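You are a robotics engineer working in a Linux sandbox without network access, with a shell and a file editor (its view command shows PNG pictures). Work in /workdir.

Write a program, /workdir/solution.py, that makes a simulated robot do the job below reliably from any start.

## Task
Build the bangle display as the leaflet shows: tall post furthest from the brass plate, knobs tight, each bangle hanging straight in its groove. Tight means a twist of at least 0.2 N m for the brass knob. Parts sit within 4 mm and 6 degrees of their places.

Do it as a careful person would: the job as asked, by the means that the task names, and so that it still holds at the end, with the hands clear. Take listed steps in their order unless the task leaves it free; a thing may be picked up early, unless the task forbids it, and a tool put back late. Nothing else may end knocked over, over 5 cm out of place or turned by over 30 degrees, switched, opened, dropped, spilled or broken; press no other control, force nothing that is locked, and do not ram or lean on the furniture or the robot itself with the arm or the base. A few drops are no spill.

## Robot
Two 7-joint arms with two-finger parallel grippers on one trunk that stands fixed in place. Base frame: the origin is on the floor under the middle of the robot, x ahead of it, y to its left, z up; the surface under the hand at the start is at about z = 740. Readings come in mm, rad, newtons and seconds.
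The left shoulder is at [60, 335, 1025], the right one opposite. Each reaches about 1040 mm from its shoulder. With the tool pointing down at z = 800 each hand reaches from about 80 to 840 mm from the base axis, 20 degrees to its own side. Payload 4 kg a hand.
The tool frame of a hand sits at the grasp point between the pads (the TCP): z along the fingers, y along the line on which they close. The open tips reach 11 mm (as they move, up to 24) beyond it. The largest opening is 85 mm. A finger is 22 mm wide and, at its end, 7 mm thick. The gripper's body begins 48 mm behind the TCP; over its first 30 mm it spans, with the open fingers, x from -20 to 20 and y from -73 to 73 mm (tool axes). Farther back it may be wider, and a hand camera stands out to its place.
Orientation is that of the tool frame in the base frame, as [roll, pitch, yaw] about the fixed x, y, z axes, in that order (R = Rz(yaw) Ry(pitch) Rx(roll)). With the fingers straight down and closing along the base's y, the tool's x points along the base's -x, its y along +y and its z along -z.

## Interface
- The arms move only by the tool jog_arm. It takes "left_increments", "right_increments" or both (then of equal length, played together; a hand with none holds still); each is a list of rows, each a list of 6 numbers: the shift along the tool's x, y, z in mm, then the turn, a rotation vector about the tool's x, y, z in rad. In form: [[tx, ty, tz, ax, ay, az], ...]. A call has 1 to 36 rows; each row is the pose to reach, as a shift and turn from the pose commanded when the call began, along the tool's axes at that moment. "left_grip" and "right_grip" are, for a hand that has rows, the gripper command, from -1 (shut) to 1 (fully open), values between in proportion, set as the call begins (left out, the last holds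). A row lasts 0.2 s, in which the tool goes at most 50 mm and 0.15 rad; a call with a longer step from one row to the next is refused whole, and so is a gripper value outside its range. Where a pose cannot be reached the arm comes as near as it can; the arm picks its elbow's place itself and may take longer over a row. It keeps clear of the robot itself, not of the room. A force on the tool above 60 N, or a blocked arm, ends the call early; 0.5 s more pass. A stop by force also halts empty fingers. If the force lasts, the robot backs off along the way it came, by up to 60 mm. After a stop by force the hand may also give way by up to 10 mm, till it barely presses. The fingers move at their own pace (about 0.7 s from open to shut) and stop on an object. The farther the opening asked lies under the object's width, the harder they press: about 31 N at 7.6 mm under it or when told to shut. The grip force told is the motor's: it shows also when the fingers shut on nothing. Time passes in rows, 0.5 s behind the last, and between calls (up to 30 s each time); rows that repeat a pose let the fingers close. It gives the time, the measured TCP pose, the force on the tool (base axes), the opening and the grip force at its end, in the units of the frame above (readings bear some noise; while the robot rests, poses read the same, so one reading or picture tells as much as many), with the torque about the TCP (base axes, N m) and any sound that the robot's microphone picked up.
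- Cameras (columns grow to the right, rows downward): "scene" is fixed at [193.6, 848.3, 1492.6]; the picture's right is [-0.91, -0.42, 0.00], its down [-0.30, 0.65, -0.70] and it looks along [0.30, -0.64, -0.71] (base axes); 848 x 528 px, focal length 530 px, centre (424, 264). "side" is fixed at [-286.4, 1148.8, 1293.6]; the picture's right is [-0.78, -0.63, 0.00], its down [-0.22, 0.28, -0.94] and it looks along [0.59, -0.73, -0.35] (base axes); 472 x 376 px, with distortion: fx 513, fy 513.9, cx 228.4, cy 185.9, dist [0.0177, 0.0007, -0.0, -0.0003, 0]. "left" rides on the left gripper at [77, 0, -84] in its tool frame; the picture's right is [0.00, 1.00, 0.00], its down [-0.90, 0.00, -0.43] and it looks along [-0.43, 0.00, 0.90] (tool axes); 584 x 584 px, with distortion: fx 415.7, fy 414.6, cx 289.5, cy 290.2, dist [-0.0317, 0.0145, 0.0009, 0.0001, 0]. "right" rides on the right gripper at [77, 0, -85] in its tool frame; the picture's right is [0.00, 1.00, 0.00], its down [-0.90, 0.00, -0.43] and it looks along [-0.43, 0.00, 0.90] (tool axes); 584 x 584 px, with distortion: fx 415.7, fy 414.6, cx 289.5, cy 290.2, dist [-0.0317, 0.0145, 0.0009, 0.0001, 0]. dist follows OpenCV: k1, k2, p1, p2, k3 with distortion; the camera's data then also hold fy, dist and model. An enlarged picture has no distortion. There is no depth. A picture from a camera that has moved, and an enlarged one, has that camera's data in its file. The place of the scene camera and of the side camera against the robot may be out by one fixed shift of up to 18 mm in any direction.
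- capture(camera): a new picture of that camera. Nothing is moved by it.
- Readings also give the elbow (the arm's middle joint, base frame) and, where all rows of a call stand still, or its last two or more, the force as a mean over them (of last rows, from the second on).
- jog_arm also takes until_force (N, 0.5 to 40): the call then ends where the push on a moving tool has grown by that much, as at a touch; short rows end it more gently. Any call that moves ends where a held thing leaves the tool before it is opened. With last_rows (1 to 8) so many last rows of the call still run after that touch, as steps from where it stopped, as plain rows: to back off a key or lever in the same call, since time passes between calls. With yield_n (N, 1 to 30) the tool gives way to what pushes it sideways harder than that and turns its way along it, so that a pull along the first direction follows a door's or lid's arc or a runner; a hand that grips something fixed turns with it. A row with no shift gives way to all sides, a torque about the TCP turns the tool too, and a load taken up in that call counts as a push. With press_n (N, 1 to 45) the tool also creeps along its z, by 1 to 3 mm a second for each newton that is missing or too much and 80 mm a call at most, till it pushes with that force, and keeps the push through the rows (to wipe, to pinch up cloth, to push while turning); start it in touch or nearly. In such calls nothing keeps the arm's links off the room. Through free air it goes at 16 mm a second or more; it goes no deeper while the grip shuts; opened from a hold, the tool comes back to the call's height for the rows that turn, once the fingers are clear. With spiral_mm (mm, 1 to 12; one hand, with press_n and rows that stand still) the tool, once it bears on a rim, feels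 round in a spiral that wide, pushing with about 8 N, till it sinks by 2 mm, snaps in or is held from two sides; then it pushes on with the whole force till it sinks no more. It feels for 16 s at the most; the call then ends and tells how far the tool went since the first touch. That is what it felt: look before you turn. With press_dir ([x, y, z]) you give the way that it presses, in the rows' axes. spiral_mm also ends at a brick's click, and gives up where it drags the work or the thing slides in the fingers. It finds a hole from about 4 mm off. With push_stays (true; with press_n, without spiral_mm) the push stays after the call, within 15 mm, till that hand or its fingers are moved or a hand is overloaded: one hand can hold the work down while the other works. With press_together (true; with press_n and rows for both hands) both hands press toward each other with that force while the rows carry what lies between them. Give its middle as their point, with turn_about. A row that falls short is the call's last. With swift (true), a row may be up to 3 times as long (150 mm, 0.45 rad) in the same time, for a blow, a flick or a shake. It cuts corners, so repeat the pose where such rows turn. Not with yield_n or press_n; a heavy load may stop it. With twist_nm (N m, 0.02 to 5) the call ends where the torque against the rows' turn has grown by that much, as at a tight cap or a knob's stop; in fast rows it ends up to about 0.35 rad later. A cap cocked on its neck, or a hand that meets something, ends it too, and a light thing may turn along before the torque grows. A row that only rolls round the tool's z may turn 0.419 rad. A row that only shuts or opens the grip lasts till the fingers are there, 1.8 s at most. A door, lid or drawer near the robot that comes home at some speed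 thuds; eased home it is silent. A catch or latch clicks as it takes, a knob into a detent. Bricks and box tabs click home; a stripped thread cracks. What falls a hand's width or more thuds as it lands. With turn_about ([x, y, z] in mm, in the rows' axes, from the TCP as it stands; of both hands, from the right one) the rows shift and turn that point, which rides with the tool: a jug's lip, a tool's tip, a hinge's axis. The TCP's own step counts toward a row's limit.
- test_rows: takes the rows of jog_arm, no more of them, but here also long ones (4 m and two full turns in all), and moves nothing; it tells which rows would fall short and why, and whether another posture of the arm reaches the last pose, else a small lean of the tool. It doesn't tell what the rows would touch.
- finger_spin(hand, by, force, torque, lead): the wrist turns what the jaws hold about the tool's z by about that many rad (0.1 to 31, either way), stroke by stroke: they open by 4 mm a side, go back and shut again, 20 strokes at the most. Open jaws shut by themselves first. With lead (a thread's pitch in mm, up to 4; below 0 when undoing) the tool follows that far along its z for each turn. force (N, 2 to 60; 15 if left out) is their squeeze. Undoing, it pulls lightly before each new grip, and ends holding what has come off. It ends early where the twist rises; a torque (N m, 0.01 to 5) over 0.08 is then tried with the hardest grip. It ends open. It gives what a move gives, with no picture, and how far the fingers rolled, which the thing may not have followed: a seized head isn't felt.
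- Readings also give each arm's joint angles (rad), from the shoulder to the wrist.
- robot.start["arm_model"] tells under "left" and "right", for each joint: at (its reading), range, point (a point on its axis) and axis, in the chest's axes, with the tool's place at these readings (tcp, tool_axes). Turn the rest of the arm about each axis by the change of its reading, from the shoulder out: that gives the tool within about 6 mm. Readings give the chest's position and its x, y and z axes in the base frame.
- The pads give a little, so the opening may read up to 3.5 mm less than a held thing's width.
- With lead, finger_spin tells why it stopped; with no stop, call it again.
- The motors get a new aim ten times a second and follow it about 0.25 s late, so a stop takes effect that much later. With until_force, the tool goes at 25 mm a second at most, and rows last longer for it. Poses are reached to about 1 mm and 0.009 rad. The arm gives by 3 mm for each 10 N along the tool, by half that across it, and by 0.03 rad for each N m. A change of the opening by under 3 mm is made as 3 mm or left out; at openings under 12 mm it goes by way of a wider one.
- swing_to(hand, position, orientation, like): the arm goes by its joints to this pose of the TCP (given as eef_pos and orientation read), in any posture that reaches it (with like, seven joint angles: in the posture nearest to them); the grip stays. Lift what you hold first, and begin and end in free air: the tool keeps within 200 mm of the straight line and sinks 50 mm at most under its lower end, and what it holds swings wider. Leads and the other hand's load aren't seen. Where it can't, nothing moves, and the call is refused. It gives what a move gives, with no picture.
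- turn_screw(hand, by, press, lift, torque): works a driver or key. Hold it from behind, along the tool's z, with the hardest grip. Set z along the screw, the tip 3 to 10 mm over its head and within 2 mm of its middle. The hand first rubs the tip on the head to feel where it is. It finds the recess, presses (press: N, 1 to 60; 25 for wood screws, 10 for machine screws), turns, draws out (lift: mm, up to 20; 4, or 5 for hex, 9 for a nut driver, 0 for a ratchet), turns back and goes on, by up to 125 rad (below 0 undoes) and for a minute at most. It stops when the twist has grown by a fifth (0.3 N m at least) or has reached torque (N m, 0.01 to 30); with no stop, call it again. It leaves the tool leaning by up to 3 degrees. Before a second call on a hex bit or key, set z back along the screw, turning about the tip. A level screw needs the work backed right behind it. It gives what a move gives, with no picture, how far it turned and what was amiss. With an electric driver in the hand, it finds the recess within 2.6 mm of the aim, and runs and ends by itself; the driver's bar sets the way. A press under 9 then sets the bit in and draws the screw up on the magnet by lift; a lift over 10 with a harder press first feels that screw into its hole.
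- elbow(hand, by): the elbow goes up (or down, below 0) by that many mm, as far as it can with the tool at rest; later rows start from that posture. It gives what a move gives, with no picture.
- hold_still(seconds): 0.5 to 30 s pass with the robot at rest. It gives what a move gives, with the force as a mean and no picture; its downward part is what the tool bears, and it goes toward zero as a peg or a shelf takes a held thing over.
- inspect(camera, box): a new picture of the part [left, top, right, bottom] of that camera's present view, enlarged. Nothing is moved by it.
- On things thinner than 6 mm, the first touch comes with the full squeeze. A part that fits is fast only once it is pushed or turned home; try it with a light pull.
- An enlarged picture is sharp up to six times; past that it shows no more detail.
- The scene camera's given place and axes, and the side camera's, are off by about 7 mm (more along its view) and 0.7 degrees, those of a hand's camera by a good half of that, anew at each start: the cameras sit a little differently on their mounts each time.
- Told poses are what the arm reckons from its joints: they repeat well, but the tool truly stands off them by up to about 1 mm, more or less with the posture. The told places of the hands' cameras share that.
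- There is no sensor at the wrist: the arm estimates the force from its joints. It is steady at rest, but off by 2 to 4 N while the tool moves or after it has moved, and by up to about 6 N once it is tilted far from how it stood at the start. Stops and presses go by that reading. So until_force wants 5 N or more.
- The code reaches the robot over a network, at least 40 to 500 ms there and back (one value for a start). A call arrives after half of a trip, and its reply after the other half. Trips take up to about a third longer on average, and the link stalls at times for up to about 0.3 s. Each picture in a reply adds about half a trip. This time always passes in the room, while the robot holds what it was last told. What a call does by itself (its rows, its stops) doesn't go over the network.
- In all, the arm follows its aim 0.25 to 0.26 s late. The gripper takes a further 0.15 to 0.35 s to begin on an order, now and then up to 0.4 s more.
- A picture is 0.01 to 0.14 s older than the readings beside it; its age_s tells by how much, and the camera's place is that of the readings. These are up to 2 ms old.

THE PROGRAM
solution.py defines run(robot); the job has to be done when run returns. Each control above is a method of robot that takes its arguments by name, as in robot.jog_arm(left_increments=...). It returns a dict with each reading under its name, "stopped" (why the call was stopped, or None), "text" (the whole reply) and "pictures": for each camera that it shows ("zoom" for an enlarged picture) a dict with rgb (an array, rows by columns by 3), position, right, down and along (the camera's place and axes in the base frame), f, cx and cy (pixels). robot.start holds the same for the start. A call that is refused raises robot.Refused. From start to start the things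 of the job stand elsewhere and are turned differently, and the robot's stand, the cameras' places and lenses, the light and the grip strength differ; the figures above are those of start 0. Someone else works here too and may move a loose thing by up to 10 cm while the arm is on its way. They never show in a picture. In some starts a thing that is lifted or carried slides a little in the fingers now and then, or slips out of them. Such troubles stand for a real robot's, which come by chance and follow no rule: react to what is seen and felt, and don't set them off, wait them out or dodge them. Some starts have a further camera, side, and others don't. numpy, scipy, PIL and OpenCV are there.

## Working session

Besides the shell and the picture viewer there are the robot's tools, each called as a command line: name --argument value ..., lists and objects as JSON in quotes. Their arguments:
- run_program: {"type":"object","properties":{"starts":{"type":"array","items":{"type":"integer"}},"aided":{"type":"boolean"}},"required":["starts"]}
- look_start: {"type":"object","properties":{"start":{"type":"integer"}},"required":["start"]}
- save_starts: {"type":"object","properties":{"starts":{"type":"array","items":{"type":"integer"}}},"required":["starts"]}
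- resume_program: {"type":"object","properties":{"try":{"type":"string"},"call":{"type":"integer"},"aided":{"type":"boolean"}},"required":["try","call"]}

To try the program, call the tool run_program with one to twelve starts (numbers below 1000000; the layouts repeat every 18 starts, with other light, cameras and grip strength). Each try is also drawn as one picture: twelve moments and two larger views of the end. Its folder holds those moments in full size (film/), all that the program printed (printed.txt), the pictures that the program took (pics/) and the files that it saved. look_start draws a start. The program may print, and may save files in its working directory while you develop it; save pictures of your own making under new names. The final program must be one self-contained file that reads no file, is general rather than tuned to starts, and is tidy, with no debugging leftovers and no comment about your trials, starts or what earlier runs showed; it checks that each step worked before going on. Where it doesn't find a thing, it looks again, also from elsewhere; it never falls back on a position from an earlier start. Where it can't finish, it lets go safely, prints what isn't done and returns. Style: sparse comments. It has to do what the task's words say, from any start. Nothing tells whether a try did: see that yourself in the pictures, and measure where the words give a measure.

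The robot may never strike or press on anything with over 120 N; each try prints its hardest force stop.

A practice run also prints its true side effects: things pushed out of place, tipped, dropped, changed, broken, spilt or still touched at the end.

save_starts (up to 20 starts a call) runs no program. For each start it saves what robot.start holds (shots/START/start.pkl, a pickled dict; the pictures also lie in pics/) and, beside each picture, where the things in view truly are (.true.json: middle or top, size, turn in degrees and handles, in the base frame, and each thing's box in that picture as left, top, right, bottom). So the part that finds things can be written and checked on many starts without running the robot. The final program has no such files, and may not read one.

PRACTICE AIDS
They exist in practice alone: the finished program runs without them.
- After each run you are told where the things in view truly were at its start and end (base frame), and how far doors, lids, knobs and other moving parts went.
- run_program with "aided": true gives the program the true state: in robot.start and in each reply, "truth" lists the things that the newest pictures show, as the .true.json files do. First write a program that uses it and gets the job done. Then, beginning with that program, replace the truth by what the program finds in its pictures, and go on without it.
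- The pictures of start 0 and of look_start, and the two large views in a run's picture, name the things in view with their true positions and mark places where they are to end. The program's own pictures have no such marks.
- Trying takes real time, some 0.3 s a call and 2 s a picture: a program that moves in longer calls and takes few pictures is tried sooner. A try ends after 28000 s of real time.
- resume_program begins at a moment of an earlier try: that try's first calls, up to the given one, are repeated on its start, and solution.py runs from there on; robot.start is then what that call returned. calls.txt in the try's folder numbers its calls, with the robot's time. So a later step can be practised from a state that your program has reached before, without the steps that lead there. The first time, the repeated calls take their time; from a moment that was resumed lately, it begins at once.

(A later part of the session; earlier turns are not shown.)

```bash
cd /workdir; cat src/c_arm.py
```

```text
# ---------------------------------------------------------------- the arm

class Trouble(Exception):
    """A step that did not work out."""


class Refusal(Trouble):
    """A call that the robot would not carry out."""


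def backed(tool, distance):
    return tool @ frame((0, 0, -distance))


def levelled(tool):
    """The pose without a slight sideways lean, so that both fingers are equally low."""
    lean, pads = np.arctan2(tool[2, 1], -tool[2, 2]), frame(15 * Z)
    return tool @ pads @ frame(axes=rot(X * lean)) @ inverse(pads) if abs(lean) < rad(20) else tool


def hand_balls(opening):
    tip = np.interp(opening, (29, 51, 85), (24, 21, 11))
    gap = opening / 2
    finger = np.vstack([balls(grid((-7, 0, 7), [gap + 4], [tip - 4]), 4), balls(grid((-5, 5), [gap + 6.5], tip - np.r_[13, 24, 35]), 7),
                        [(0, gap + 19, tip - 50, 14), (0, gap / 2 + 40, -50, 14), (0, 55, -72, 16)]])
    body = [(-12, 0, -56, 9), (12, 0, -56, 9), (0, 0, -72, 25), (0, 0, -105, 40), (0, 0, -150, 45), (0, 0, -200, 46),
            (0, 0, -250, 46), (0, 0, -300, 50), (84, 0, -104, 21), (56, 0, -112, 20), (-44, 0, -106, 22),
            (58, -25, -160, 27), (58, 25, -160, 27)]
    return np.vstack([finger, finger * (1, -1, 1, 1), body])


def posture(start, hand, angles):
    """The tool's pose and the joints' places at these joint angles."""
    model = start['arm_model'][hand]
    link = frame(start['chest position'], np.array(start['chest axes']).T)
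    places = []
    for point, axis, home, value in zip(np.array(model['point']), np.array(model['axis']), model['at'], angles):
        places.append(apply(link, point))
        turn = rot(unit(axis) * (value - home))
        link = link @ frame(point - turn @ point, turn)
    return link @ frame(model['tcp'], np.array(model['tool_axes']).T), places


class Arm:
    """The left arm. `aim` follows the commanded pose, since the rows of a move count from it."""

    def __init__(self, robot):
        self.robot = robot
        self.state = dict(robot.start)
        self.aim = self.pose
        self.mount = np.zeros(6)
        self.holding = None
        self.stalled = False
        tool, joints = posture(robot.start, 'left', np.zeros(7))
        self.shoulder = joints[1]
        self.links = np.linalg.norm(np.diff([joints[1], joints[3], joints[5], tool[:3, 3]], axis=0), axis=1)

    @property
    def pose(self):
        return frame(self.state['left_eef_pos'], Rotation.from_euler('xyz', self.state['left_orientation']).as_matrix())

    @property
    def opening(self):
        return self.state['left_opening']

    def call(self, control, **arguments):
        try:
            reply = getattr(self.robot, control)(**arguments)
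        except self.robot.Refused as refusal:
            raise Refusal(f'{control} was refused: {refusal}')
        self.state.update(reply)
        if reply.get('stopped'):
            self.aim = self.pose
        if self.holding and self.opening < self.holding - 5:
            self.holding = None
            raise Trouble('it slipped out of the fingers')
        return reply

    def elbow_for(self, tool, spare=10):
        """Where the elbow is at its highest for this pose, or None if the pose is out of reach."""
        upper, fore, hand = self.links
        wrist = apply(tool, (0, 0, -hand))
        span = np.linalg.norm(wrist - self.shoulder)
        if not 260 + spare < span < upper + fore - spare:
            return None
        out = (wrist - self.shoulder) / span
        along = (upper ** 2 - fore ** 2 + span ** 2) / (2 * span)
        elbow = self.shoulder + along * out + np.sqrt(upper ** 2 - along ** 2) * unit(Z - out[2] * out)
        return elbow if angle(wrist - elbow, tool[:3, 2]) < 116 - spare / 3 else None

    def ease(self, tool):
        """By how many degrees the wrist is from straight and the upper arm from upright, where the joints wind up."""
        elbow, wrist = self.elbow_for(tool), apply(tool, (0, 0, -self.links[2]))
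        forward = unit((wrist - self.shoulder) * (1, 1, 0))
        return min(angle(wrist - elbow, tool[:3, 2]), 110 - angle(elbow - self.shoulder, forward))

    def split(self, tool):
        """The wrist's roll, counted from its stop, the yaw that it gives, and the lean that is left."""
        _, _, z, w = Rotation.from_matrix(tool[:3, :3] @ DOWN).as_quat()
        bearing = heading(tool[:3, 3] - self.shoulder)
        roll = (np.degrees(2 * np.arctan2(z, w)) - bearing) % 360
        return roll, bearing + roll, rotvec(rot(-Z * rad(bearing + roll)) @ tool[:3, :3] @ DOWN)

    def reaches(self, *tools):
        for tool in tools:
            sideways = abs(90 - angle(tool[:3, 2], np.cross(Z, tool[:3, 3] - self.shoulder)))
            if self.elbow_for(tool) is None or abs(self.split(tool)[0] - 180) > 162 - 0.8 * sideways:
                return False
        return True

    def within_reach(self, tool):
        """The pose with the wrist leaned as far as is needed to bring it into reach."""
        axis = unit(np.cross(Z, tool[:3, 3] - self.shoulder))
        for lean in sorted(range(-45, 46, 3), key=abs):
            leaned = frame(tool[:3, 3], rot(axis * rad(lean)) @ tool[:3, :3])
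            if self.elbow_for(leaned, 20 if lean else 10) is not None:
                return leaned
        return tool

    def line(self, start, goal, pace, turn=0.13):
        """Poses on the straight way, eased at both ends; the wrist never rolls through its stop."""
        (_, yaw, lean), (_, last_yaw, last_lean) = self.split(start), self.split(goal)
        count = np.ceil(max(apart(start, goal) / pace, (rad(abs(last_yaw - yaw)) + np.linalg.norm(last_lean - lean)) / turn, 1))
        shares = np.arange(1, count + 1) / count if count < 3 or pace < 10 else np.r_[np.arange(0.5, count), count] / count
        return [frame(start[:3, 3] + t * (goal[:3, 3] - start[:3, 3]),
                      rot(Z * rad(yaw + t * (last_yaw - yaw))) @ rot(lean + t * (last_lean - lean)) @ DOWN) for t in shares]

    def move(self, *goals, pace=45.0, **options):
        """Straight moves from goal to goal; tells why they were stopped, if they were."""
        path = []
        for start, goal in zip((self.aim,) + goals, goals):
            path += self.line(start, goal, pace) + [goal] * (not options)
        while path:
            rows = []
            while path and len(rows) < 36 and (not rows or np.linalg.norm(rows[-1][3:]) < 2.6):
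                last = path.pop(0)
                step = inverse(self.aim) @ last
                rows.append(np.r_[step[:3, 3], rotvec(step[:3, :3])].tolist())
            self.aim = last
            stopped = self.call('jog_arm', left_increments=rows, **options).get('stopped')
            if stopped:
                return stopped
        return None

    def travel(self, *goals, **options):
        """A move through free air, which has to arrive."""
        for _ in range(2):
            stopped = self.move(*goals, **options)
            if self.give_way() or stopped:
                raise Trouble(f'the arm was stopped: {stopped or "it touches something"}')
            off = inverse(self.aim) @ self.pose
            if np.linalg.norm(off[:3, 3]) < 2 and np.linalg.norm(rotvec(off[:3, :3])) < 0.015:
                return
            self.aim, goals = self.pose, goals[-1:]
        if apart(self.pose, goals[-1]) > 8 or turned(self.pose, goals[-1]) > 8:
            self.stalled = True
            raise Trouble('the arm fell short of its goal')

    def give_way(self):
        """Backs away from whatever pushes on the hand; tells whether anything did."""
        for turn in range(4):
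            push = np.array(self.state['left_contact_force'])
            if np.linalg.norm(push) < 11:
                break
            self.aim = self.pose
            self.move(shifted(self.aim, 4 * unit(push)))
        return turn > 0

    def align(self, goal, point=(0, 0, 0), within=0.5):
        """Brings a point that rides with the tool to where this pose would have it."""
        for _ in range(4):
            error = apply(goal, point) - apply(self.pose, point)
            if np.linalg.norm(error * (1, 1, 0.4)) < within:
                return
            self.move(shifted(self.aim, error))

    def feel(self, goal, pace=5.0, force=7):
        """A slow move that ends at a touch; tells whether there was one."""
        return bool(self.move(goal, pace=pace, until_force=force))

    def rest(self, rows=2, **options):
        return self.call('jog_arm', left_increments=[[0.0] * 6] * rows, **options)

    def press(self, force, **options):
        self.rest(4, press_n=force, press_dir=(-self.aim[2, :3]).tolist(), **options)
        self.aim = self.pose

    def roll(self, by, sink=0.0):
        count = int(np.ceil(abs(by) / 0.41))
        rows = [[0, 0, sink * k / count, 0, 0, by * k / count] for k in range(1, count + 1)]
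        self.aim = self.aim @ frame((0, 0, sink), rot(Z * by))
        return self.call('jog_arm', left_increments=rows).get('stopped')

    def grip(self, opening):
        self.holding = None
        self.rest(1, left_grip=opening / 42.5 - 1)

    def raise_elbow(self):
        best = self.elbow_for(self.pose)
        if best is not None and best[2] - self.state['left_elbow'][2] > 40:
            self.call('elbow', hand='left', by=float(best[2] - self.state['left_elbow'][2]))

    def swing(self, hand, angles):
        tool = posture(self.robot.start, hand, angles)[0]
        self.call('swing_to', hand=hand, position=tool[:3, 3].tolist(), like=[float(value) for value in angles],
                  orientation=Rotation.from_matrix(tool[:3, :3]).as_euler('xyz').tolist())

    def wound_up(self):
        return self.stalled or max(abs(self.state['left_joint angles'][joint]) for joint in (0, 2, 4)) > 2.1

    def unwind(self, is_free):
        """Swings in stages to a posture with the elbow up and the forearm untwisted, if the tool's way is free."""
        self.stalled = False
        easy = [-rad(heading(self.pose[:3, 3] - self.shoulder)), 0.15, 0, 1.3, 0, 1.69, 0]
        way = np.linspace(self.state['left_joint angles'], easy, 13)
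        if is_free([posture(self.robot.start, 'left', angles)[0] for angles in way]):
            with suppress(Refusal):
                for angles in way[3::3]:
                    self.swing('left', angles)
                    self.aim = self.pose

    def look(self):
        picture = self.call('capture', camera='left')['pictures']['left']
        return View(picture, self.pose, self.opening, self.mount)

    def zoom(self, view, points):
        """An enlarged picture round these points of the present view."""
        pixels = view.project(points)
        size = np.array(view.mask.shape[::-1])
        half = np.clip(np.ptp(pixels, axis=0).max() / 2 + 12, size.min() / 12, size.min() / 2)
        middle = np.clip((pixels.min(0) + pixels.max(0)) / 2, half, size - half)
        box = np.r_[middle - half, middle + half].round().astype(int).tolist()
        return View(self.call('inspect', camera='left', box=box)['pictures']['zoom'], self.pose, self.opening, self.mount)

    def park_other(self):
        """Folds the right arm up, out of the way."""
        self.swing('right', [0.0, -0.6, 0.0, 1.2, 0.0, 1.5, self.state['right_joint angles'][6]])
```

```bash
cd /workdir; head -c 29000 src/b_see.py
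```

```text
# ---------------------------------------------------------------- pictures

# Hue, its tolerance, and the saturations at which a colour begins and is sure.
TINTS = {'red': (2, 7, .5, .62), 'orange': (20, 6, .68, .76), 'yellow': (46, 10, .62, .72),
         'green': (115, 22, .32, .42), 'blue': (222, 20, .3, .45), 'purple': (280, 22, .3, .42),
         'brass': (43, 11, .48, .6)}


def read(image, pixels):
    """The picture's values at these pixels, whatever the shape of their array."""
    spots = pixels.astype(np.float32).reshape(-1, pixels.shape[-2], 2)
    values = cv2.remap(image, spots[..., 0], spots[..., 1], cv2.INTER_LINEAR, borderMode=cv2.BORDER_REPLICATE)
    return values.reshape(pixels.shape[:-1] + image.shape[2:])


def finger_hulls(opening):
    """Convex pieces of the gripper that its own camera sees, in the tool frame."""
    tip = np.interp(opening, (29, 51, 85), (24.5, 21.5, 13))
    gap = opening / 2 + 0.3
    hulls = [grid((-20, 20), (-40, 40), (-62, -56))]
    for side in (-1, 1):
        pad = np.vstack([grid((-12, 12), (gap, gap + 9), [tip]), grid((-12, 12), (gap, gap + 15), (tip - 8, tip - 60))])
        link = np.vstack([grid((-14, 14), (gap + 3, gap + 32), (tip - 38, tip - 60)), grid((-14, 14), (35, 76), (-62, -75))])
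        hulls += [pad * (1, side, 1), link * (1, side, 1)]
    return hulls


class View:
    """One picture with its camera; `mount` corrects the told place of the camera on the hand."""

    def __init__(self, picture, tool, opening, mount):
        self.rgb = np.asarray(picture['rgb'])[..., :3].astype(np.float32)
        u, _, vt = np.linalg.svd(np.c_[picture['right'], picture['down'], picture['along']])
        self.told = frame(picture['position'], u @ vt)
        self.focal = np.array([picture['f'], picture.get('fy', picture['f'])], float)
        self.middle = np.array([picture['cx'], picture['cy']], float)
        self.lens = np.array(picture.get('dist', np.zeros(5)), float)
        self.tool = tool
        self.materials = {}
        smooth = cv2.GaussianBlur(self.rgb, (0, 0), 0.7)
        tint = (smooth[..., :2] - smooth[..., 1:]) / (smooth.sum(2, keepdims=True) + 90)
        self.layers = np.dstack([self.rgb.mean(2), 420 * tint]).astype(np.float32)
        self.remount(mount)
        self.mask = np.ones(self.rgb.shape[:2], np.uint8)
        self.hide(tool, finger_hulls(opening), 1)

    def remount(self, mount):
        self.pose = nudged(self.told, mount)
        self.eye = self.pose[:3, 3]

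    def project(self, points):
        local = (np.asarray(points, float) - self.eye) @ self.pose[:3, :3]
        depth = np.maximum(local[..., 2], 5.0)
        x, y = local[..., 0] / depth, local[..., 1] / depth
        k1, k2, p1, p2, k3 = self.lens
        r = np.minimum(x * x + y * y, 1.5)
        gain = 1 + r * (k1 + r * (k2 + r * k3))
        bent = np.stack([x * gain + 2 * p1 * x * y + p2 * (r + 2 * x * x),
                         y * gain + p1 * (r + 2 * y * y) + 2 * p2 * x * y], -1)
        return bent * self.focal + self.middle

    def rays(self, pixels):
        matrix = np.r_[np.c_[np.diag(self.focal), self.middle], [Z]]
        plain = cv2.undistortPoints(pixels.reshape(-1, 1, 2).astype(float), matrix, self.lens).reshape(pixels.shape)
        return unit(np.insert(plain, 2, 1.0, axis=-1) @ self.pose[:3, :3].T)

    def scale(self, points):
        """Pixels per mm."""
        return self.focal[0] / np.maximum((points - self.eye) @ self.pose[:3, 2], 5.0)

    def hide(self, pose, hulls, margin=3):
        for hull in hulls:
            corners = cv2.convexHull(self.project(apply(pose, hull)).clip(-2e4, 2e4).round().astype(np.int32))
            cv2.fillConvexPoly(self.mask, corners, 0)
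            cv2.polylines(self.mask, [corners], True, 0, 2 * margin)

    def without(self, pose, hulls, margin=3):
        """A copy in which what these solids cover is left out."""
        other = object.__new__(View)
        other.__dict__.update(self.__dict__, mask=self.mask.copy())
        other.hide(pose, hulls, margin)
        return other

    def sees(self, pixels, border=4):
        size = np.array(self.mask.shape[::-1])
        index = pixels.round().clip(0, size - 1).astype(int)
        inside = ((pixels > border) & (pixels < size - 1 - border)).all(-1)
        return inside & (self.mask[index[..., 1], index[..., 0]] > 0)

    def material(self, name):
        """How much each pixel looks like this material, from 0 to 1."""
        if name not in self.materials:
            smooth = cv2.GaussianBlur(self.rgb, (0, 0), 0.8) / 255
            hue, sat, val = cv2.split(cv2.cvtColor(smooth, cv2.COLOR_RGB2HSV))
            hue = (hue + 40) % 360 - 40
            if name == 'wood':
                like = (ramp(hue, 6, 12) * ramp(hue, 40, 34) * ramp(sat, .22, .35) * ramp(sat, .8, .72)
                        * np.maximum(ramp(hue, 30, 27), ramp(val, .62, .48)))
            elif name == 'velvet':
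                like = ramp(sat, .36, .24) * ramp(val, .45, .65) * np.maximum(ramp(abs(hue - 40), 45, 30), ramp(sat, .1, .05))
            elif name == 'dark':
                like = ramp(val, .38, .2)
            else:
                middle, spread, weak, strong = TINTS[name]
                like = ramp(abs(hue - middle), 1.5 * spread, spread) * ramp(sat, weak, strong) * ramp(val, .06, .14)
                if name == 'brass':
                    like *= ramp(val, .35, .5)
            self.materials[name] = like.astype(np.float32)
        return self.materials[name]

    def sample(self, name, points, unseen=0.0):
        pixels = self.project(points)
        return np.where(self.sees(pixels, 1), read(self.material(name), pixels), unseen)

    def contrast(self, pixels, normals, grain=40):
        """How plainly an edge crosses these normals at these pixels, from 0 to 1."""
        if 'slopes' not in self.materials:
            smooth = cv2.GaussianBlur(self.layers, (0, 0), 1.0)
            du, dv = (cv2.Sobel(smooth, -1, k, 1 - k, scale=0.125) for k in (1, 0))
            self.materials['slopes'] = np.dstack([(du * du).sum(2), 2 * (du * dv).sum(2), (dv * dv).sum(2)])
        uu, uv, vv = np.moveaxis(read(self.materials['slopes'], pixels), -1, 0)
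        u, v = np.moveaxis(normals.astype(np.float32), -1, 0)
        across = uu * u * u + uv * u * v + vv * v * v
        return np.maximum(2 * across - uu - vv, 0) / (across + grain)

    def wooden_edges(self):
        """The long straight edges that border on wood, each as the rays to its two ends."""
        wood, detector = self.material('wood'), cv2.createLineSegmentDetector()
        found = [detector.detect(image.astype(np.uint8))[0] for image in (np.sqrt(255 * self.layers[..., 0]), 255 * wood)]
        ends = np.vstack([np.zeros((1, 1, 4))] + [lines for lines in found if lines is not None]).reshape(-1, 2, 2)
        middles = ends.mean(1)
        wooden = read(cv2.blur(wood, (9, 9)), middles) > 0.2
        return self.rays(ends)[wooden & self.sees(middles) & (np.linalg.norm(ends[:, 1] - ends[:, 0], axis=1) > 25)]

    def edges(self, points, tangents, reach):
        """The strongest edge across each outline point: its pixel, the normal, the offset and the strength."""
        start = self.project(points)
        along = unit(self.project(points + 0.2 * tangents) - start)
        normal = np.c_[-along[:, 1], along[:, 0]]
        steps = np.arange(-reach - 2, reach + 2.01, 0.5)
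        spots = (start[:, None, None] + steps[None, :, None, None] * normal[:, None, None]
                 + np.arange(-2, 3)[None, None, :, None] * along[:, None, None])
        profile = read(self.layers, spots.reshape(len(start), -1, 2)).reshape(len(start), len(steps), 5, 3).mean(2)
        slope = np.linalg.norm(gaussian_filter1d(profile, 1.6, axis=1, order=1), axis=2)
        usable = self.sees(start[:, None] + steps[None, :, None] * normal[:, None], 1)
        best = (slope * usable * (1 - 0.3 * (steps / (reach + 2)) ** 2))[:, 4:-4].argmax(1) + 4
        before, peak, after = (slope[np.arange(len(start)), best + k] for k in (-1, 0, 1))
        offset = steps[best] + 0.5 * np.clip(0.5 * (before - after) / np.minimum(before - 2 * peak + after, -1e-6), -1, 1)
        return start + offset[:, None] * normal, normal, offset, peak


# ---------------------------------------------------------------- shapes of the parts

def along_path(corners, spacing, closed=True):
    """Points and tangents along a polygon, keeping a little off its sharp corners."""
    corners = np.asarray(corners, float)
    if closed:
        corners = np.vstack([corners, corners[:1]])
    lengths = np.linalg.norm(np.diff(corners, axis=0), axis=1)
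    ends = np.cumsum(lengths)
    count = max(4, int(ends[-1] / spacing))
    marks = (np.arange(count) + 0.5) * ends[-1] / count
    index = np.searchsorted(ends, marks)
    left = ends[index] - marks
    tangents = unit(corners[index + 1] - corners[index])
    keep = (lengths[index] < 3 * spacing) | (np.minimum(left, lengths[index] - left) > 0.5 * spacing)
    return np.hstack([corners[index + 1] - tangents * left[:, None], tangents])[keep]


def silhouette(view, pose, hulls, spacing):
    """The outline of a union of convex solids, as rows of point and tangent in their frame."""
    pixels = [view.project(apply(pose, hull)).astype(np.float32) for hull in hulls]
    order = [cv2.convexHull(p, returnPoints=False).ravel() for p in pixels]
    rows = []
    for i, hull in enumerate(hulls):
        path = along_path(hull[order[i]], spacing[i])
        spots = view.project(apply(pose, path[:, :3]))
        free = [all(cv2.pointPolygonTest(pixels[k][order[k]], tuple(spot), True) < -1.5
                    for k in range(len(hulls)) if k != i) for spot in spots.tolist()]
        rows.append(path[free])
    return np.vstack(rows)


def balls(centres, radius):
    return np.c_[centres, np.broadcast_to(radius, len(centres))]


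def attitudes(heights, yaws=(0,), tilts=(np.eye(4),)):
    """Poses over the origin at these heights above the table."""
    return [flat((0, 0, TABLE_Z + z), yaw) @ tilt for z in heights for yaw in yaws for tilt in tilts]


def taken(lying, lean, depth, tip=24.5):
    """The pose in the tool frame of a part that lies so, when the leaning fingers reach that far below the origin."""
    lowest = np.array([-11.0 * np.sign(lean), 0, tip])
    return inverse(hand_pose((0, 0, -depth), 0, lean) @ frame(-lowest)) @ lying


class Pads:
    """The free edges of the wide open pads, in the tool frame."""

    def outline(self, view, pose):
        return np.vstack([along_path(np.array(edge) * (1, side, 1), 2, closed=False) for side in (-1, 1)
                          for edge in ([(-7, 42.5, 11), (7, 42.5, 11)], [(-10.6, 42.5, 6), (-10.6, 42.5, -22)])])


class Plinth:
    """Its frame is in the middle of its top, x along its length."""
    hulls = [block(*PLINTH[:2], -PLINTH[2], 0)]
    rim = [np.roll(square(1, 0) * PLINTH, k, axis=0)[:2] for k in range(4)]
    balls = balls(along_path(square(2, -15) * (115, 65, 1), 15)[:, :3], 15)
    rests = attitudes([PLINTH[2]], range(0, 180, 4))
    marks = [('wood', grid(np.linspace(-120, 120, 9), (-70, -35, 0, 35, 70), [0]), 1.0),
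             ('wood', along_path(square(2, 0) * (152, 102, 0), 25)[:, :3], -1.0),
             ('dark', grid((-4, 4), (-52, -44, 44, 52), [0]), 0.1)]

    def outline(self, view, pose):
        sockets = [along_path(square(SOCKET_WIDTH, 0, side * SOCKET_Y), 3.5) for side in (-1, 1)]
        return np.vstack([silhouette(view, pose, self.hulls, [7])] + sockets)


class Socket:
    def outline(self, view, pose):
        return along_path(square(SOCKET_WIDTH, 0), 1.0)


Fit = namedtuple('Fit', 'pose quality')

# A way to hold a part: its pose in the tool frame, the jaws' width on it and their opening round it, how far they reach
# over it, how much short of that still holds, from how far it is looked at, and how often it has to be put down and
# taken anew before it can be fitted.
Grip = namedtuple('Grip', 'held width opening overlap spare standoff regrips')
LYING = frame(axes=rot(Y * rad(90)))


def best_of(fits):
    return max(fits, key=lambda fit: fit.quality, default=Fit(None, 0.0))


class Part:
    """What is known of a kind of part.

    hulls: what it hides. balls: the room it takes. marks: its materials. likes: turns that leave it as it is.
    rests: how it is supplied. strays: groups of ways in which it may come to lie. lays: how it is let go, and then lies.
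    plain, faint: the least score of its marks, as supplied and astray. sure, likely: that of a fit. seen: that which confirms it.
    near, adrift, play: the doubts of its pose before it is taken, when astray, and on the display.
    slides, swings: how it may have moved in the fingers.
    """
    count, sure, likely, seen, tolerance = 2, 0.45, 0.45, 0.4, 5.0
    centre = np.zeros(3)
    variants = [np.eye(4)]
    slides, swings = range(-8, 25, 8), range(-24, 25, 12)

    @property
    def stray_marks(self):
        return self.marks

    def fit(self, views, guess, doubt, about=None):
        return fit_edges(views, self, guess, doubt, about)

    def spot(self, views, guess):
        """Fits it as it is supplied."""
        return self.fit(views, guess, self.near)

    def seek(self, views, around, reach):
        """Rough poses at which it may lie astray."""
        return [guess for poses in self.strays for guess in search(views, self.stray_marks, poses, around, reach, self.cell)]

    def fit_stray(self, views, guess):
        """The less of it is in sight, the less the fit counts."""
        fit = self.fit(views, guess, self.adrift, guess @ frame(self.centre))
        shown = np.mean([view.sees(view.project(apply(fit.pose, self.balls[:, :3]))) for view in views])
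        return Fit(fit.pose, fit.quality * ramp(shown, 0.1, 0.5))

    def examine(self, views, guess):
        """Fits it however it lies."""
        return best_of(self.fit_stray(views, guess @ frame(self.centre) @ turn @ frame(-self.centre)) for turn in self.variants)

    def locate(self, view, guess):
        return self.fit([view], guess, self.near, upright(guess))


class Post(Part):
    """Its frame is in the middle of its foot."""
    count, lift, cell, plain, faint, sure, likely = 1, 60.0, 3.0, 0.3, 0.9, 0.58, 0.5
    likes = turns(Z, range(0, 360, 90))
    near, adrift, play = (4, 4, 1, 0.2, 0.2, 1.5), (4, 4, 4, 3, 3, 8), (0.5, 0.5, 3, 0.7, 0.7, 1.5)
    rests = attitudes([RACK_FLOOR])

    def __init__(self, tier):
        self.kind, self.length = f'{tier.name} post', tier.length
        length, neck = tier.length, tier.length + TENON_LENGTH
        top = neck + STUD_LENGTH
        self.centre = Z * 0.44 * top
        self.stud = np.vstack([circle(2.9, neck + 2, 12), circle(2.9, top - 0.5, 12)])
        tenon = np.vstack([block(TENON_WIDTH, TENON_WIDTH, length, neck - 2), square(TENON_WIDTH - 2, neck)])
        self.hulls = [block(POST_WIDTH, POST_WIDTH, 0, length), tenon, self.stud]
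        levels = np.arange(12, top, 12)
        self.balls = balls(grid([0], [0], levels), np.interp(levels, (length - 10, length, neck), (13, 10, 6)))
        levels = np.linspace(SOCKET_DEPTH + 5, length, 7)
        self.marks = [('wood', grid([0], [0], np.r_[levels, neck - 12]), 1.0),
                      ('wood', np.vstack([circle(24, z, 6) for z in levels[::2]]), -0.6),
                      ('wood', grid([0], [0], (top + 12, top + 24)), -0.2),
                      ('brass', grid([0], [0], (top - 5, top - 1)), 0.35)]
        # Rows of level, width, and what it counts to find two edges that far apart there, and to find wood there.
        self.signs = np.array([(z, POST_WIDTH, 0.1, 0.06) for z in np.linspace(SOCKET_DEPTH, length - 6, 10)]
                              + [(length + z, TENON_WIDTH, 0.17, 0.08) for z in (8, 18, 28)]
                              + [(length + z, POST_WIDTH, -0.1, 0) for z in (8, 18, 28)]
                              + [(z, POST_WIDTH, -0.1, -0.03) for z in (-8, -18)]
                              + [(top + z, TENON_WIDTH, -0.05, -0.05) for z in (4, 14)])
        self.lays = [(lay, lay) for lay in (frame(Z * POST_WIDTH / 2) @ LYING @ frame(-self.centre), np.eye(4))]
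        self.grips = [Grip(frame((0, 0, length + 26), DOWN), TENON_WIDTH, 36.0, 44.0, 8.0, 66.0, 0),
                      Grip(taken(LYING @ frame(-Z * min(95, length - 28)), 45, 8), POST_WIDTH, 33.0, 32.0, 6.0, 70.0, 0)]
        places = sorted(np.arange(20, length - 10, 25), key=lambda z: abs(z - self.centre[2]))
        self.grips += [Grip(taken(lying @ frame(-Z * z), lean, 8), POST_WIDTH, 33.0, 26.0, 6.0, 70.0, 1)
                       for z in places for lean in (0, 20, -20, 40) for lying in turns(Y, (90, -90))]

    def scores(self, views, poses):
        """How well the pictures show it at each of these poses: wood between two edges, which step in at the tenon."""
        levels, widths, for_edges, for_wood = self.signs.T
        axis = poses[:, :3, 2]
        line = poses[:, None, :3, 3] + levels[:, None] * axis[:, None]
        edges, wood = [], []
        for view in views:
            side = unit(np.cross(axis, line[:, 5] - view.eye))[:, None]
            half = abs(side @ poses[:, :3, :2]).sum(2) * widths / 2
            pixels = np.array([view.project(line + k * half[..., None] * side) for k in (-1, 1)])
            normals = unit(pixels[0, :, 9] - pixels[0, :, 0])[:, None, ::-1] * (-1, 1)
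            edges.append(np.where(view.sees(pixels, 1).all(0), np.sqrt(view.contrast(pixels, normals, 15).prod(0)), np.nan))
            wood.append(view.sample('wood', line, np.nan))
        return sum(np.nansum(seen, 0) / ((~np.isnan(seen)).sum(0) + 0.3) @ weights
                   for seen, weights in ((edges, for_edges), (wood, for_wood)))

    def seek(self, views, around, reach):
        """Any straight wooden edge may be one of its four long ones, at any place along it."""
        steps = np.array([turn @ frame((POST_WIDTH / 2, POST_WIDTH / 2, -z))
                          for turn in turns(Z, range(0, 360, 15)) for z in np.arange(15, self.length, 12)])
        guesses = []
        for middle, along in edges_in_space(views, around, reach + self.length / 2):
            across = unit(np.cross(Z, along))
            poses = np.vstack([frame(middle, np.c_[np.cross(across, way), across, way]) @ steps for way in (along, -along)])
            lowest = poses[:, 2, 3] + np.minimum(poses[:, 2, 2], 0) * (self.length + TENON_LENGTH)
            scores = self.scores(views, poses) * (lowest > TABLE_Z - 4)
            guesses.append(Fit(poses[scores.argmax()], scores.max()))
        return sorted(guesses, key=lambda guess: -guess.quality)[:12]

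    def examine(self, views, guess):
        return best_of(self.fit_stray(views, near.pose) for near in self.seek(views, apply(guess, self.centre), 30)[:3])

    def outline(self, view, pose):
        body = block(POST_WIDTH, POST_WIDTH, SOCKET_DEPTH - 0.5 if pose[2, 2] > 0.9 else 0, self.length)
        return np.vstack([silhouette(view, pose, [body, self.hulls[1]], [4, 1.5]), silhouette(view, pose, [self.stud], [1.5])])

    def spot(self, views, guess):
        return best_of(self.fit(views, guess @ turn, (3, 3, 0.5, 0.1, 0.1, 8)) for turn in turns(Z, (0, 30, 60)))

    def in_hand(self, view, guess, doubt):
        return fit_edges([view], FreePost(self), guess, doubt * np.array([4, 0.6, 4, 0.4, 3, 1]), view.tool)


class FreePost:
    """A post with its foot in sight."""

    def __init__(self, post):
        self.post = post

    def outline(self, view, pose):
        rows = silhouette(view, pose, self.post.hulls[:1], [1.2])
        rows = rows[((rows[:, 2] < 1) | (np.arange(len(rows)) % 3 == 0)) & (rows[:, 2] < self.post.length - 3)]
        return np.vstack([rows, silhouette(view, pose, [self.post.stud], [1])])


class Bar(Part):
    """Its frame is in the middle of the hub, x along the bar and z along the hole."""
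    kind, lift, cell, plain, faint = 'bar', 60.0, 4.0, 1.4, 1.2
    likes = [flip @ turn for flip in turns(X, (0, 180)) for turn in turns(Z, (0, 180))]
    variants = turns(X, range(0, 180, 30))
    near, adrift, play = (4, 4, 3, 3, 1, 2), (4, 5, 5, 8, 3, 3), (1, 1, 3, 0.7, 0.7, 1.5)
    rests = attitudes([TRAY_TOP + BAR_RADIUS], range(0, 180, 4))
    strays = [attitudes(range(22, 71, 12), range(0, 180, 4), turns(Y, range(-18, 19, 9))),
              attitudes([tier.height + z for tier in TIERS for z in (0, 18, 36)], range(0, 180, 4))]
    lays = [(lay, frame(Z * HUB[2] / 2)) for lay in (frame(Z * HUB[2] / 2), frame(Z * 26, rot(X * rad(34))))]
    grips = [Grip(frame((0, 0, 12.5), DOWN), HUB[1], 52.0, 30.0, 17.0, 110.0, 0),
             Grip(taken(turns(X, [90])[0], 0, 0, tip=23), HUB[2], 48.0, 22.0, 8.0, 110.0, 1)]
    profile = np.array([(HUB[0] / 2, BAR_RADIUS)]
                       + [step for g in GROOVES for step in ((g - 9, BAR_RADIUS), (g, GROOVE_RADIUS), (g + 9, BAR_RADIUS))]
                       + [(BAR_END - 3, BAR_RADIUS), (BAR_END, BAR_RADIUS - 3)])
    hub = block(*HUB[:2], -HUB[2] / 2, HUB[2] / 2)
    hulls = [hub] + [np.vstack([circle(BAR_RADIUS, x, 16) for x in ends])[:, ::-1]
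                     for ends in ((HUB[0] / 2, BAR_END), (-HUB[0] / 2, -BAR_END))]
    balls = np.vstack([balls(grid(np.arange(-117, 118, 13), [0], [0]), 18.5), balls(block(22, 22, -9, 9), 11)])
    marks = [('wood', np.delete(grid((-14, 0, 14), (-14, 0, 14), [18]), 4, 0), 1.0),
             ('dark', grid([0], [0], [18]), 0.15),
             ('velvet', grid(np.r_[-120:-25:15, 30:125:15], (-7, 7), [10]), 1.0),
             ('velvet', grid(np.r_[-120:-25:30, 30:125:30], (-27, 27), [0]), -0.3),
             ('wood', grid((-34, 34), (-8, 8), [10]), -0.5)]

    def hub_top(self, pose):
        """The edges of the hub's upper face, with the hole unless the bar lies on its side."""
        if abs(pose[2, 2]) < abs(pose[2, 1]):
            return along_path((square(2, 1) * (HUB[0], HUB[2], np.sign(pose[2, 1]) * HUB[1]) / 2)[:, (0, 2, 1)], 2)
        z = np.sign(pose[2, 2]) * HUB[2] / 2
        return np.vstack([along_path(square(HUB[0], z), 2), along_path(square(TENON_WIDTH + 0.7, z), 1.5)])

    def outline(self, view, pose):
        eye = apply(inverse(pose), view.eye)
        facing, distance = np.arctan2(eye[2], eye[1]), np.hypot(eye[1], eye[2])
        xs = np.arange(HUB[0] / 2 + 4.5, BAR_END - 4, 2.0)
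        radii = np.interp(xs, *self.profile.T)
        slopes = (np.interp(xs + 0.1, *self.profile.T) - radii) / 0.1
        rows = []
        for side in (-1, 1):
            spread = np.arccos(np.clip((radii + slopes * (side * eye[0] - xs)) / distance, -1, 1))
            for turn in (facing - spread, facing + spread):
                out = np.c_[np.zeros(len(xs)), np.cos(turn), np.sin(turn)]
                points = side * xs[:, None] * X + radii[:, None] * out
                rows.append(np.hstack([points, unit(side * X + slopes[:, None] * out)])[abs(side * eye[0] - xs) < 1.4 * distance])
            cap = np.vstack([circle(r, side * x) for x, r in self.profile[-3:]])[:, ::-1]
            end = silhouette(view, pose, [cap], [2])
            rows.append(end[side * end[:, 0] > BAR_END - 3.5])
        rows = np.vstack(rows)
        rows = rows[view.without(pose, [self.hub]).sees(view.project(apply(pose, rows[:, :3])))]
        return np.vstack([rows, self.hub_top(pose)])

    def in_hand(self, view, guess, doubt):
        return self.fit([view], guess, doubt * np.array([3, 0.3, 2, 0.3, 2.5, 0.3]), view.tool)


class Knob(Part):
    """Its frame is in the middle of its underside."""
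    kind, lift, cell, plain, faint, tolerance = 'knob', 35.0, 2.0, 0.6, 0.5, 4.0
    centre = Z * 9.0
    likes = turns(Z, range(0, 360, 15))
    variants = [turn @ tilt for tilt, step in zip(turns(Y, range(0, 181, 30)), (360, 45, 30, 20, 30, 45, 360))
                for turn in turns(Z, range(0, 360, step))]
    near, adrift, play = (4, 4, 0.4, 0.1, 0.1, 0.01), (2, 2, 3, 6, 6, 0.01), (0.3, 0.3, 3, 0.1, 0.1, 0.01)
    slides, swings = (-4, 4, 8), (0,)
    rests, strays = attitudes([RACK_TOP]), [attitudes(range(0, 49, 6))]
    lays = [[frame(Z * z) @ tilt @ frame(-Z * 9) for tilt in turns(Y, tilts)]
            for z, tilts in ((9, (0, 0)), (12, (20, 0)), (13, (35, 0)), (13, (90, 90)), (13, (125, 90)), (11, (180, 180)))]
    grips = [Grip(frame((0, 0, 26), DOWN), 25.0, 38.0, 20.0, 3.0, 60.0, 0)]
    grips += [Grip(taken(frame(axes=rot(Y * rad(tilt))) @ frame(-Z * 7), lean, 10), 25.0, 36.0, 28.0, 6.0, 60.0, regrips)
              for tilt, lean, regrips in ((90, 35, 1), (-90, -25, 1), (-90, 0, 1), (90, 0, 2), (-90, 35, 2), (180, 45, 2), (180, 0, 3))]
    grips += [Grip(taken(turn @ LYING @ frame(-Z * 10), lean, 10), 22.5, 36.0, 28.0, 6.0, 60.0, 2)
              for lean in (0, 35) for turn in turns(Z, (45, 90, 135, -45, -90, -135))]
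    hulls = [np.vstack([circle(radius, z, 32) for radius, z in KNOB_PROFILE])]
    balls = balls([centre], 14)
    marks = [('brass', np.vstack([circle(6, 12, 8), circle(10, 12, 12)]), 1.0), ('brass', circle(21, 10, 16), -1.0)]

    def outline(self, view, pose):
        return silhouette(view, pose, self.hulls, [1.2])

    def fit_stray(self, views, guess):
        """Its outline is much the same either way up, but the underside is evenly lit, which the dome never is."""
        fit = super().fit_stray(views, guess)
        face, votes = apply(fit.pose, np.vstack([circle(radius, 0) for radius in (5.5, 7, 8.5)])), []
        for view in views:
            pixels = view.project(face)
            if angle(-fit.pose[:3, 2], view.eye - face[0]) < 65 and view.sees(pixels).mean() > 0.8:
                tones = read(view.layers, pixels)[:, 0]
                votes.append(2 * ramp(tones.std() / (tones.mean() + 10), 0.09, 0.04) - 1)
        return Fit(fit.pose, fit.quality * (1 + 0.3 * sum(votes) / (len(votes) + 0.5)))

    def examine(self, views, guess):
        fit = super().examine(views, self.stood(guess))
        if fit.pose[2, 2] > np.cos(rad(15)):
            return Fit(self.fit(views, self.stood(fit.pose), (1, 1, 1, 0.1, 0.1, 0.01)).pose, fit.quality)
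        return fit

    def stood(self, pose):
        return frame(apply(pose, self.centre) - self.centre)

    def in_hand(self, view, guess, doubt):
        return self.fit([view], guess, doubt * np.array([2.5, 0.3, 0.7, 0.1, 0.5, 0.01]))


class Ring(Part):
    """A bangle; its frame is in its middle, x along its axis."""
    lift, cell, plain, faint, sure, likely, seen, tolerance = 90.0, 3.0, 0.55, 0.35, 0.68, 0.68, 0.55, 3.5
    likes = [flip @ turn for flip in turns(Z, (0, 180)) for turn in turns(X, range(0, 360, 5))]
    near, adrift, play = (3, 3, 0, 0, 1, 2), (4, 4, 4, 0, 8, 8), (4, 2, 1, 0, 2, 4)
    slides = swings = ()
    rests = attitudes([RING_STAND], range(0, 180, 6))
    strays = [attitudes(range(5, 96, 10), range(0, 360, 12), turns(Y, (0, 15, 30, 45, 65, 90))),
              attitudes([tier.height - RING_SAG for tier in TIERS], range(0, 180, 6))]
    lays = [(lay, frame(Z * BEAD_RADIUS) @ LYING) for lay in (frame(Z * BEAD_RADIUS) @ LYING, frame(Z * (RING_RADIUS + BEAD_RADIUS)))]
    grips = [Grip(frame((0, 0, 53), np.c_[Y, X, -Z]), 2 * BEAD_RADIUS, 20.0, 13.0, 2.0, 50.0, 0)] + [
        Grip(taken(LYING, lean, 4, tip=13.5), 2 * (RING_RADIUS + BEAD_RADIUS), 85.0, 16.0, 4.0, 70.0, regrips)
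        for lean, regrips in ((50, 0), (0, 1))]
    line = circle(RING_RADIUS, 0, 60)[:, ::-1]
    hulls = [np.vstack([circle(RING_RADIUS + BEAD_RADIUS * np.cos(a) - 0.15, BEAD_RADIUS * np.sin(a), 60)
                        for a in np.linspace(-np.pi / 2, np.pi / 2, 11)])[:, ::-1]]
    balls = balls(line[::3], 6)

    def __init__(self, colour):
        self.colour, self.kind = colour, f'{colour} bangle'
        arc = self.line[::3][self.line[::3, 2] > -1]
        self.marks = [(colour, arc, 1.0), (colour, np.vstack([arc + 13 * X, arc - 13 * X]), -1.0),
                      (colour, grid([0], (-52, 52), [0]), -0.3)]

    @property
    def stray_marks(self):
        arc = self.line[::3][self.line[::3, 2] > -20]
        return [(self.colour, arc, 1.0), (self.colour, np.vstack([arc + 13 * X, arc - 13 * X, 0.62 * arc, 1.38 * arc])[::3], -0.8)]

    def outline(self, view, pose):
        """Seen edge-on, the two ends of the row of beads."""
        rows = silhouette(view, pose, self.hulls, [0.5])
        return rows[abs(rows[:, 3]) > 0.6]

    def fit(self, views, guess, doubt, about=None):
        """Of a bangle on edge only the upper part counts, since the box or a bar hides the rest."""
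        floor = guess[2, 3] - RING_STAND + BOX_TOP if abs(guess[2, 0]) < 0.3 else TABLE_Z
        return fit_ring(views, self.colour, guess, doubt, about, floor)

    def spot(self, views, guess):
        return self.fit(views, guess, (3, 5, 0, 0, 1.5, 4))

    def edge_on(self, view, pose):
        return abs(pose[:3, 0] @ unit(pose[:3, 3] - view.eye)) < 0.3

    def by_ends(self, view, rough, doubt):
        ends = fit_edges([view], self, rough.pose, np.r_[doubt, 0.01, 0.01, 0.01])
        ret
```

```bash
cd /workdir; tail -c +29001 src/b_see.py
```

```text
urn Fit(ends.pose if ends.quality > 0.5 else rough.pose, rough.quality)

    def locate(self, view, guess):
        rough = fit_ring([view], self.colour, guess, self.near, upright(guess))
        return self.by_ends(view, rough, (0.2, 2.5, 0.3)) if self.edge_on(view, guess) else rough

    def in_hand(self, view, guess, doubt):
        if not self.edge_on(view, guess):
            return fit_ring([view], self.colour, guess, (3 * doubt, 0.5, 2 * doubt, 0, 6 * doubt, 0), view.tool)
        return self.by_ends(view, fit_ring([view], self.colour, guess, (0.7, 4, 0, 0, 0, 0.7)), (0.3, 3, 5))


POSTS = {tier: Post(tier) for tier in TIERS}
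BAR, KNOB = Bar(), Knob()
RINGS = {colour: Ring(colour) for tier in TIERS for colour in tier.colours}


# ---------------------------------------------------------------- finding parts

FAINT = 0.8


def search(views, marks, poses, around, reach, cell, count=5):
    """Slides these poses of a part over the table, and gives the places where the pictures best show its materials."""
    points = np.vstack([points for _, points, _ in marks])
    names = [name for name, points, _ in marks for _ in points]
    weights = [weight / len(points) for _, points, weight in marks for _ in points]
    pad, size = int(max(np.hypot(*apply(pose, points).T[:2]).max() for pose in poses) / cell) + 2, 2 * int(reach / cell) + 1
    xs, ys = (around[k] + cell * (np.arange(size + 2 * pad) - pad - size // 2) for k in (0, 1))
    plane = np.stack(np.meshgrid(xs, ys, [0.0], indexing='ij'), -1)[:, :, 0]
    maps = {}
    best, which = np.full((size, size), -9, np.float32), np.zeros((size, size), int)
    for index, pose in enumerate(poses):
        score = np.zeros_like(best)
        for name, weight, (i, j, k) in zip(names, weights, (apply(pose, points) / (cell, cell, 2)).round().astype(int).tolist()):
            if (name, k) not in maps:
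                seen = np.array([view.sample(name, plane + Z * 2 * k, np.nan) for view in views])
                maps[name, k] = ((np.nansum(seen, 0) + 0.003) / ((~np.isnan(seen)).sum(0) + 0.01)).astype(np.float32)
            score += np.float32(weight) * maps[name, k][pad + i:pad + i + size, pad + j:pad + j + size]
        which[score > best] = index
        best = np.maximum(best, score)
    found, gap = [], int(20 / cell)
    for _ in range(count):
        i, j = np.unravel_index(best.argmax(), best.shape)
        found.append(Fit(shifted(poses[which[i, j]], (xs[pad + i], ys[pad + j], 0)), float(best[i, j])))
        best[max(i - gap, 0):i + gap + 1, max(j - gap, 0):j + gap + 1] = -9
    return found


def edges_in_space(views, around, reach):
    """The middles and directions of straight wooden edges round a place that two of the pictures could both be showing."""
    found = []
    for (eye, rays), (other_eye, other_rays) in combinations([(view.eye, view.wooden_edges()) for view in views], 2):
        rays, other_rays = np.repeat(rays, len(other_rays), 0), np.tile(other_rays, (len(rays), 1, 1))
        ends = []
        for start, ways, apex, fan in ((eye, rays, other_eye, other_rays), (other_eye, other_rays, eye, rays)):
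            plane = unit(np.cross(fan[:, 0], fan[:, 1]))[:, None]
            ends.append(start + ways * (plane @ (apex - start) / (ways * plane).sum(2))[..., None])
        first, along = ends[0][:, 0], unit(ends[0][:, 1] - ends[0][:, 0])
        spans = np.sort(((ends - first[:, None]) * along[:, None]).sum(3))
        low, high = spans[..., 0].max(0), spans[..., 1].min(0)
        middles, heights = first + along * (low + high)[:, None] / 2, np.hstack(ends)[..., 2] - TABLE_Z
        keep = ((high - low > 20) & (np.ptp(spans, axis=2).max(0) < 230) & (heights.min(1) > -5) & (heights.max(1) < 250)
                & (np.linalg.norm((middles - around)[:, :2], axis=1) < reach))
        found += zip(middles[keep], along[keep])
    return found


def matches(view, part, pose, reach):
    rows = part.outline(view, pose)
    rows = rows[view.sees(view.project(apply(pose, rows[:, :3])))]
    if not len(rows):
        return np.zeros((0, 3)), np.zeros((0, 2)), np.zeros((0, 2)), np.zeros(0), np.zeros(0)
    return (rows[:, :3],) + view.edges(apply(pose, rows[:, :3]), rows[:, 3:] @ pose[:3, :3].T, reach)


def snap(views, part, posed):
    """The step that puts most of the outline on edges, tried over the three directions that move it most."""
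    tracks = []
    for view in views:
        points, _, normals, _, _ = matches(view, part, posed(np.zeros(6)), 1)
        if len(points):
            every = 1 + len(points) // 150
            points, normals = points[::every], normals[::every]
            pixels = view.project(apply(posed(np.zeros(6)), points))
            moves = np.array([view.project(apply(posed(0.1 * d), points)) - pixels for d in np.eye(6)]) * 10
            tracks.append((view, pixels, normals, moves))
    if not tracks:
        return np.zeros(6)
    across = np.hstack([(moves * normals).sum(2) for _, _, normals, moves in tracks])
    sizes, directions = np.linalg.eigh(across @ across.T / across.shape[1])
    counts = np.minimum(np.sqrt(np.maximum(sizes[3:], 0)) * 1.7, (5, 14, 22)).astype(int)
    steps = grid(*(np.arange(-n, n + 1) * 2 / max(n, 1) for n in counts)) @ directions[:, 3:].T
    score = sum(view.contrast(pixels + np.tensordot(steps, moves, 1), normals).sum(1) for view, pixels, normals, moves in tracks)
    return steps[(score * (1 - 0.012 * (steps ** 2).sum(1))).argmax()]


def varied(guess, doubt, about):
    """The guess as a function of six steps, each a multiple of its doubt along or about an axis of `about`."""
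    about = guess if about is None else about
    doubt, back = np.asarray(doubt, float), inverse(about) @ guess
    return lambda step: nudged(about, step * doubt) @ back


def fit_edges(views, part, guess, doubt, about=None):
    """Draws a part's outline onto the edges in the pictures.

    The quality is the share of the outline that lies on edges, taken in the direction that is worst supported.
    """
    posed = varied(guess, doubt, about)

    def misses(step):
        pose = posed(step)
        return np.concatenate([((view.project(apply(pose, points)) - pixels) * normals).sum(1)
                               for view, (points, pixels, normals, _, _) in zip(views, found)])

    step = snap(views, part, posed)
    for reach in (6, 4, 3, 2, 5):
        found = [matches(view, part, posed(step), reach) for view in views]
        strong = np.concatenate([f[4] for f in found]) > FAINT
        if strong.sum() < 12:
            return Fit(guess, 0.0)
        miss = misses(step)
        slopes = np.array([(misses(step + 0.01 * d) - miss) / 0.01 for d in np.eye(6)]).T
        change = np.zeros(6)
        for width in np.geomspace(reach, max(reach / 5, 0.5), 8):
            weights = 0.3 * strong / (width ** 2 + (miss + slopes @ change) ** 2)
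            change = -np.linalg.solve(slopes.T * weights @ slopes + np.eye(6), slopes.T * weights @ miss + step)
        previous, step = step, step + change
    scales = np.concatenate([view.scale(apply(guess, f[0])) for view, f in zip(views, found)])
    good = strong & (abs(miss) < np.clip(0.6 * scales, 1.3, 2.5))
    support = eigh(slopes[good].T @ slopes[good] + 30 * np.eye(6), slopes.T @ slopes + 30 * np.eye(6), eigvals_only=True)
    return Fit(posed(previous), float(min(good.mean(), 0.5 * (good.mean() + support[0]))))


def fit_ring(views, colour, guess, doubt, about=None, floor=0.0):
    """Lays a drawn bangle, as far as it is above `floor`, over the pixels of its colour; the quality is how well they agree."""
    free, stepped = np.flatnonzero(doubt), varied(guess, doubt, about)
    gains = [np.where(view.mask > 0, view.material(colour) - 0.45, 0).astype(np.float32) for view in views]

    def posed(values):
        return stepped(values @ np.eye(6)[free])

    def cover(pose):
        points = apply(pose, Ring.line)
        points = points[points[:, 2] > floor]
        gain = area = 0.0
        for view, gains_here in zip(views if len(points) else [], gains):
            pixels, radii = view.project(points), 0.88 * BEAD_RADIUS * view.scale(points)
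            low = np.maximum((pixels - radii[:, None]).min(0) - 2, 0).astype(int)
            high = np.minimum((pixels + radii[:, None]).max(0) + 3, view.mask.shape[::-1]).astype(int)
            if (high <= low).any():
                continue
            drawn = np.zeros((high - low)[::-1], np.uint8)
            for (u, v), radius in zip(((pixels - low) * 16).astype(int).tolist(), (radii * 16 - 8).astype(int).tolist()):
                cv2.circle(drawn, (u, v), max(radius, 1), 255, -1, cv2.LINE_AA, 4)
            window = np.s_[low[1]:high[1], low[0]:high[0]]
            size = 255 * view.scale(guess[:3, 3]) ** 2
            gain += float((drawn * gains_here[window]).sum()) / size
            area += float((drawn * view.mask[window]).sum()) / size
        return gain, area

    values = np.zeros(len(free))
    for size in (0.7, 0.2):
        simplex = values + size * np.vstack([np.zeros(len(free)), np.eye(len(free))])
        values = minimize(lambda v: 3 * v @ v - cover(posed(v))[0], values, method='Nelder-Mead',
                          options=dict(initial_simplex=simplex, xatol=0.02, fatol=0.3, maxfev=200)).x
    gain, area = cover(posed(values))
    return Fit(posed(values), 0.45 + gain / area if area > 150 else 0.0)


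def plate_shows(view, plinth):
    """How much yellower the middle of the plinth's front is than its ends."""
    if apply(inverse(plinth), view.eye)[1] > -PLINTH[1] / 2 - 60:
        return 0.0
    tones = []
    for xs in (np.arange(-40, 41, 4), np.r_[-110:-65:4, 70:111:4]):
        pixels = view.project(apply(plinth, grid(xs, [-PLINTH[1] / 2], (-18, -15, -12))))
        pixels = pixels[view.sees(pixels)].round().astype(int)
        if len(pixels) < 20:
            return 0.0
        red, green, blue = np.median(view.rgb[pixels[:, 1], pixels[:, 0]], axis=0) + 4
        tones.append(green * green / (red * blue))
    return float(np.log(tones[0] / tones[1]))


def calibrate(views, plinth):
    """The camera's mounting error and the plinth's pose, from views of it and of the wide open pads."""
    doubt = np.array([5, 5, 8, 1, 1, 1, 30, 30, 0.4, 0.02, 0.02, 10])
    state = np.zeros(12)
    part, pads = Plinth(), Pads()
    unmasked = [view.without(view.tool, []) for view in views]
    for view in unmasked:
        view.mask[:] = 1

    def sightings(state):
        for view in views + unmasked:
            view.remount(state[:6])
        return [(view, part, nudged(plinth, state[6:])) for view in views] + [(view, pads, view.tool) for view in unmasked]

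    def misses(state):
        miss = np.concatenate([((view.project(apply(pose, points)) - pixels) * normals).sum(1)[strength > FAINT]
                               for (view, _, pose), (points, pixels, normals, _, strength) in zip(sightings(state), found)])
        return np.r_[np.sign(miss) * width * np.sqrt(np.log1p((miss / width) ** 2)), 2 * state / doubt]

    for turn, reach in enumerate((16, 12, 8, 5, 8, 4, 2)):
        found = [matches(*seen, reach) for seen in sightings(state)[:None if turn > 3 else len(views)]]
        width = max(reach / 4, 0.7)
        state = least_squares(misses, state, x_scale=doubt).x
    quality = min(np.mean(abs(matches(*seen, 4)[3]) < 1.3) for seen in sightings(state)[:len(views)])
    return state[:6], Fit(nudged(plinth, state[6:]), quality)
```

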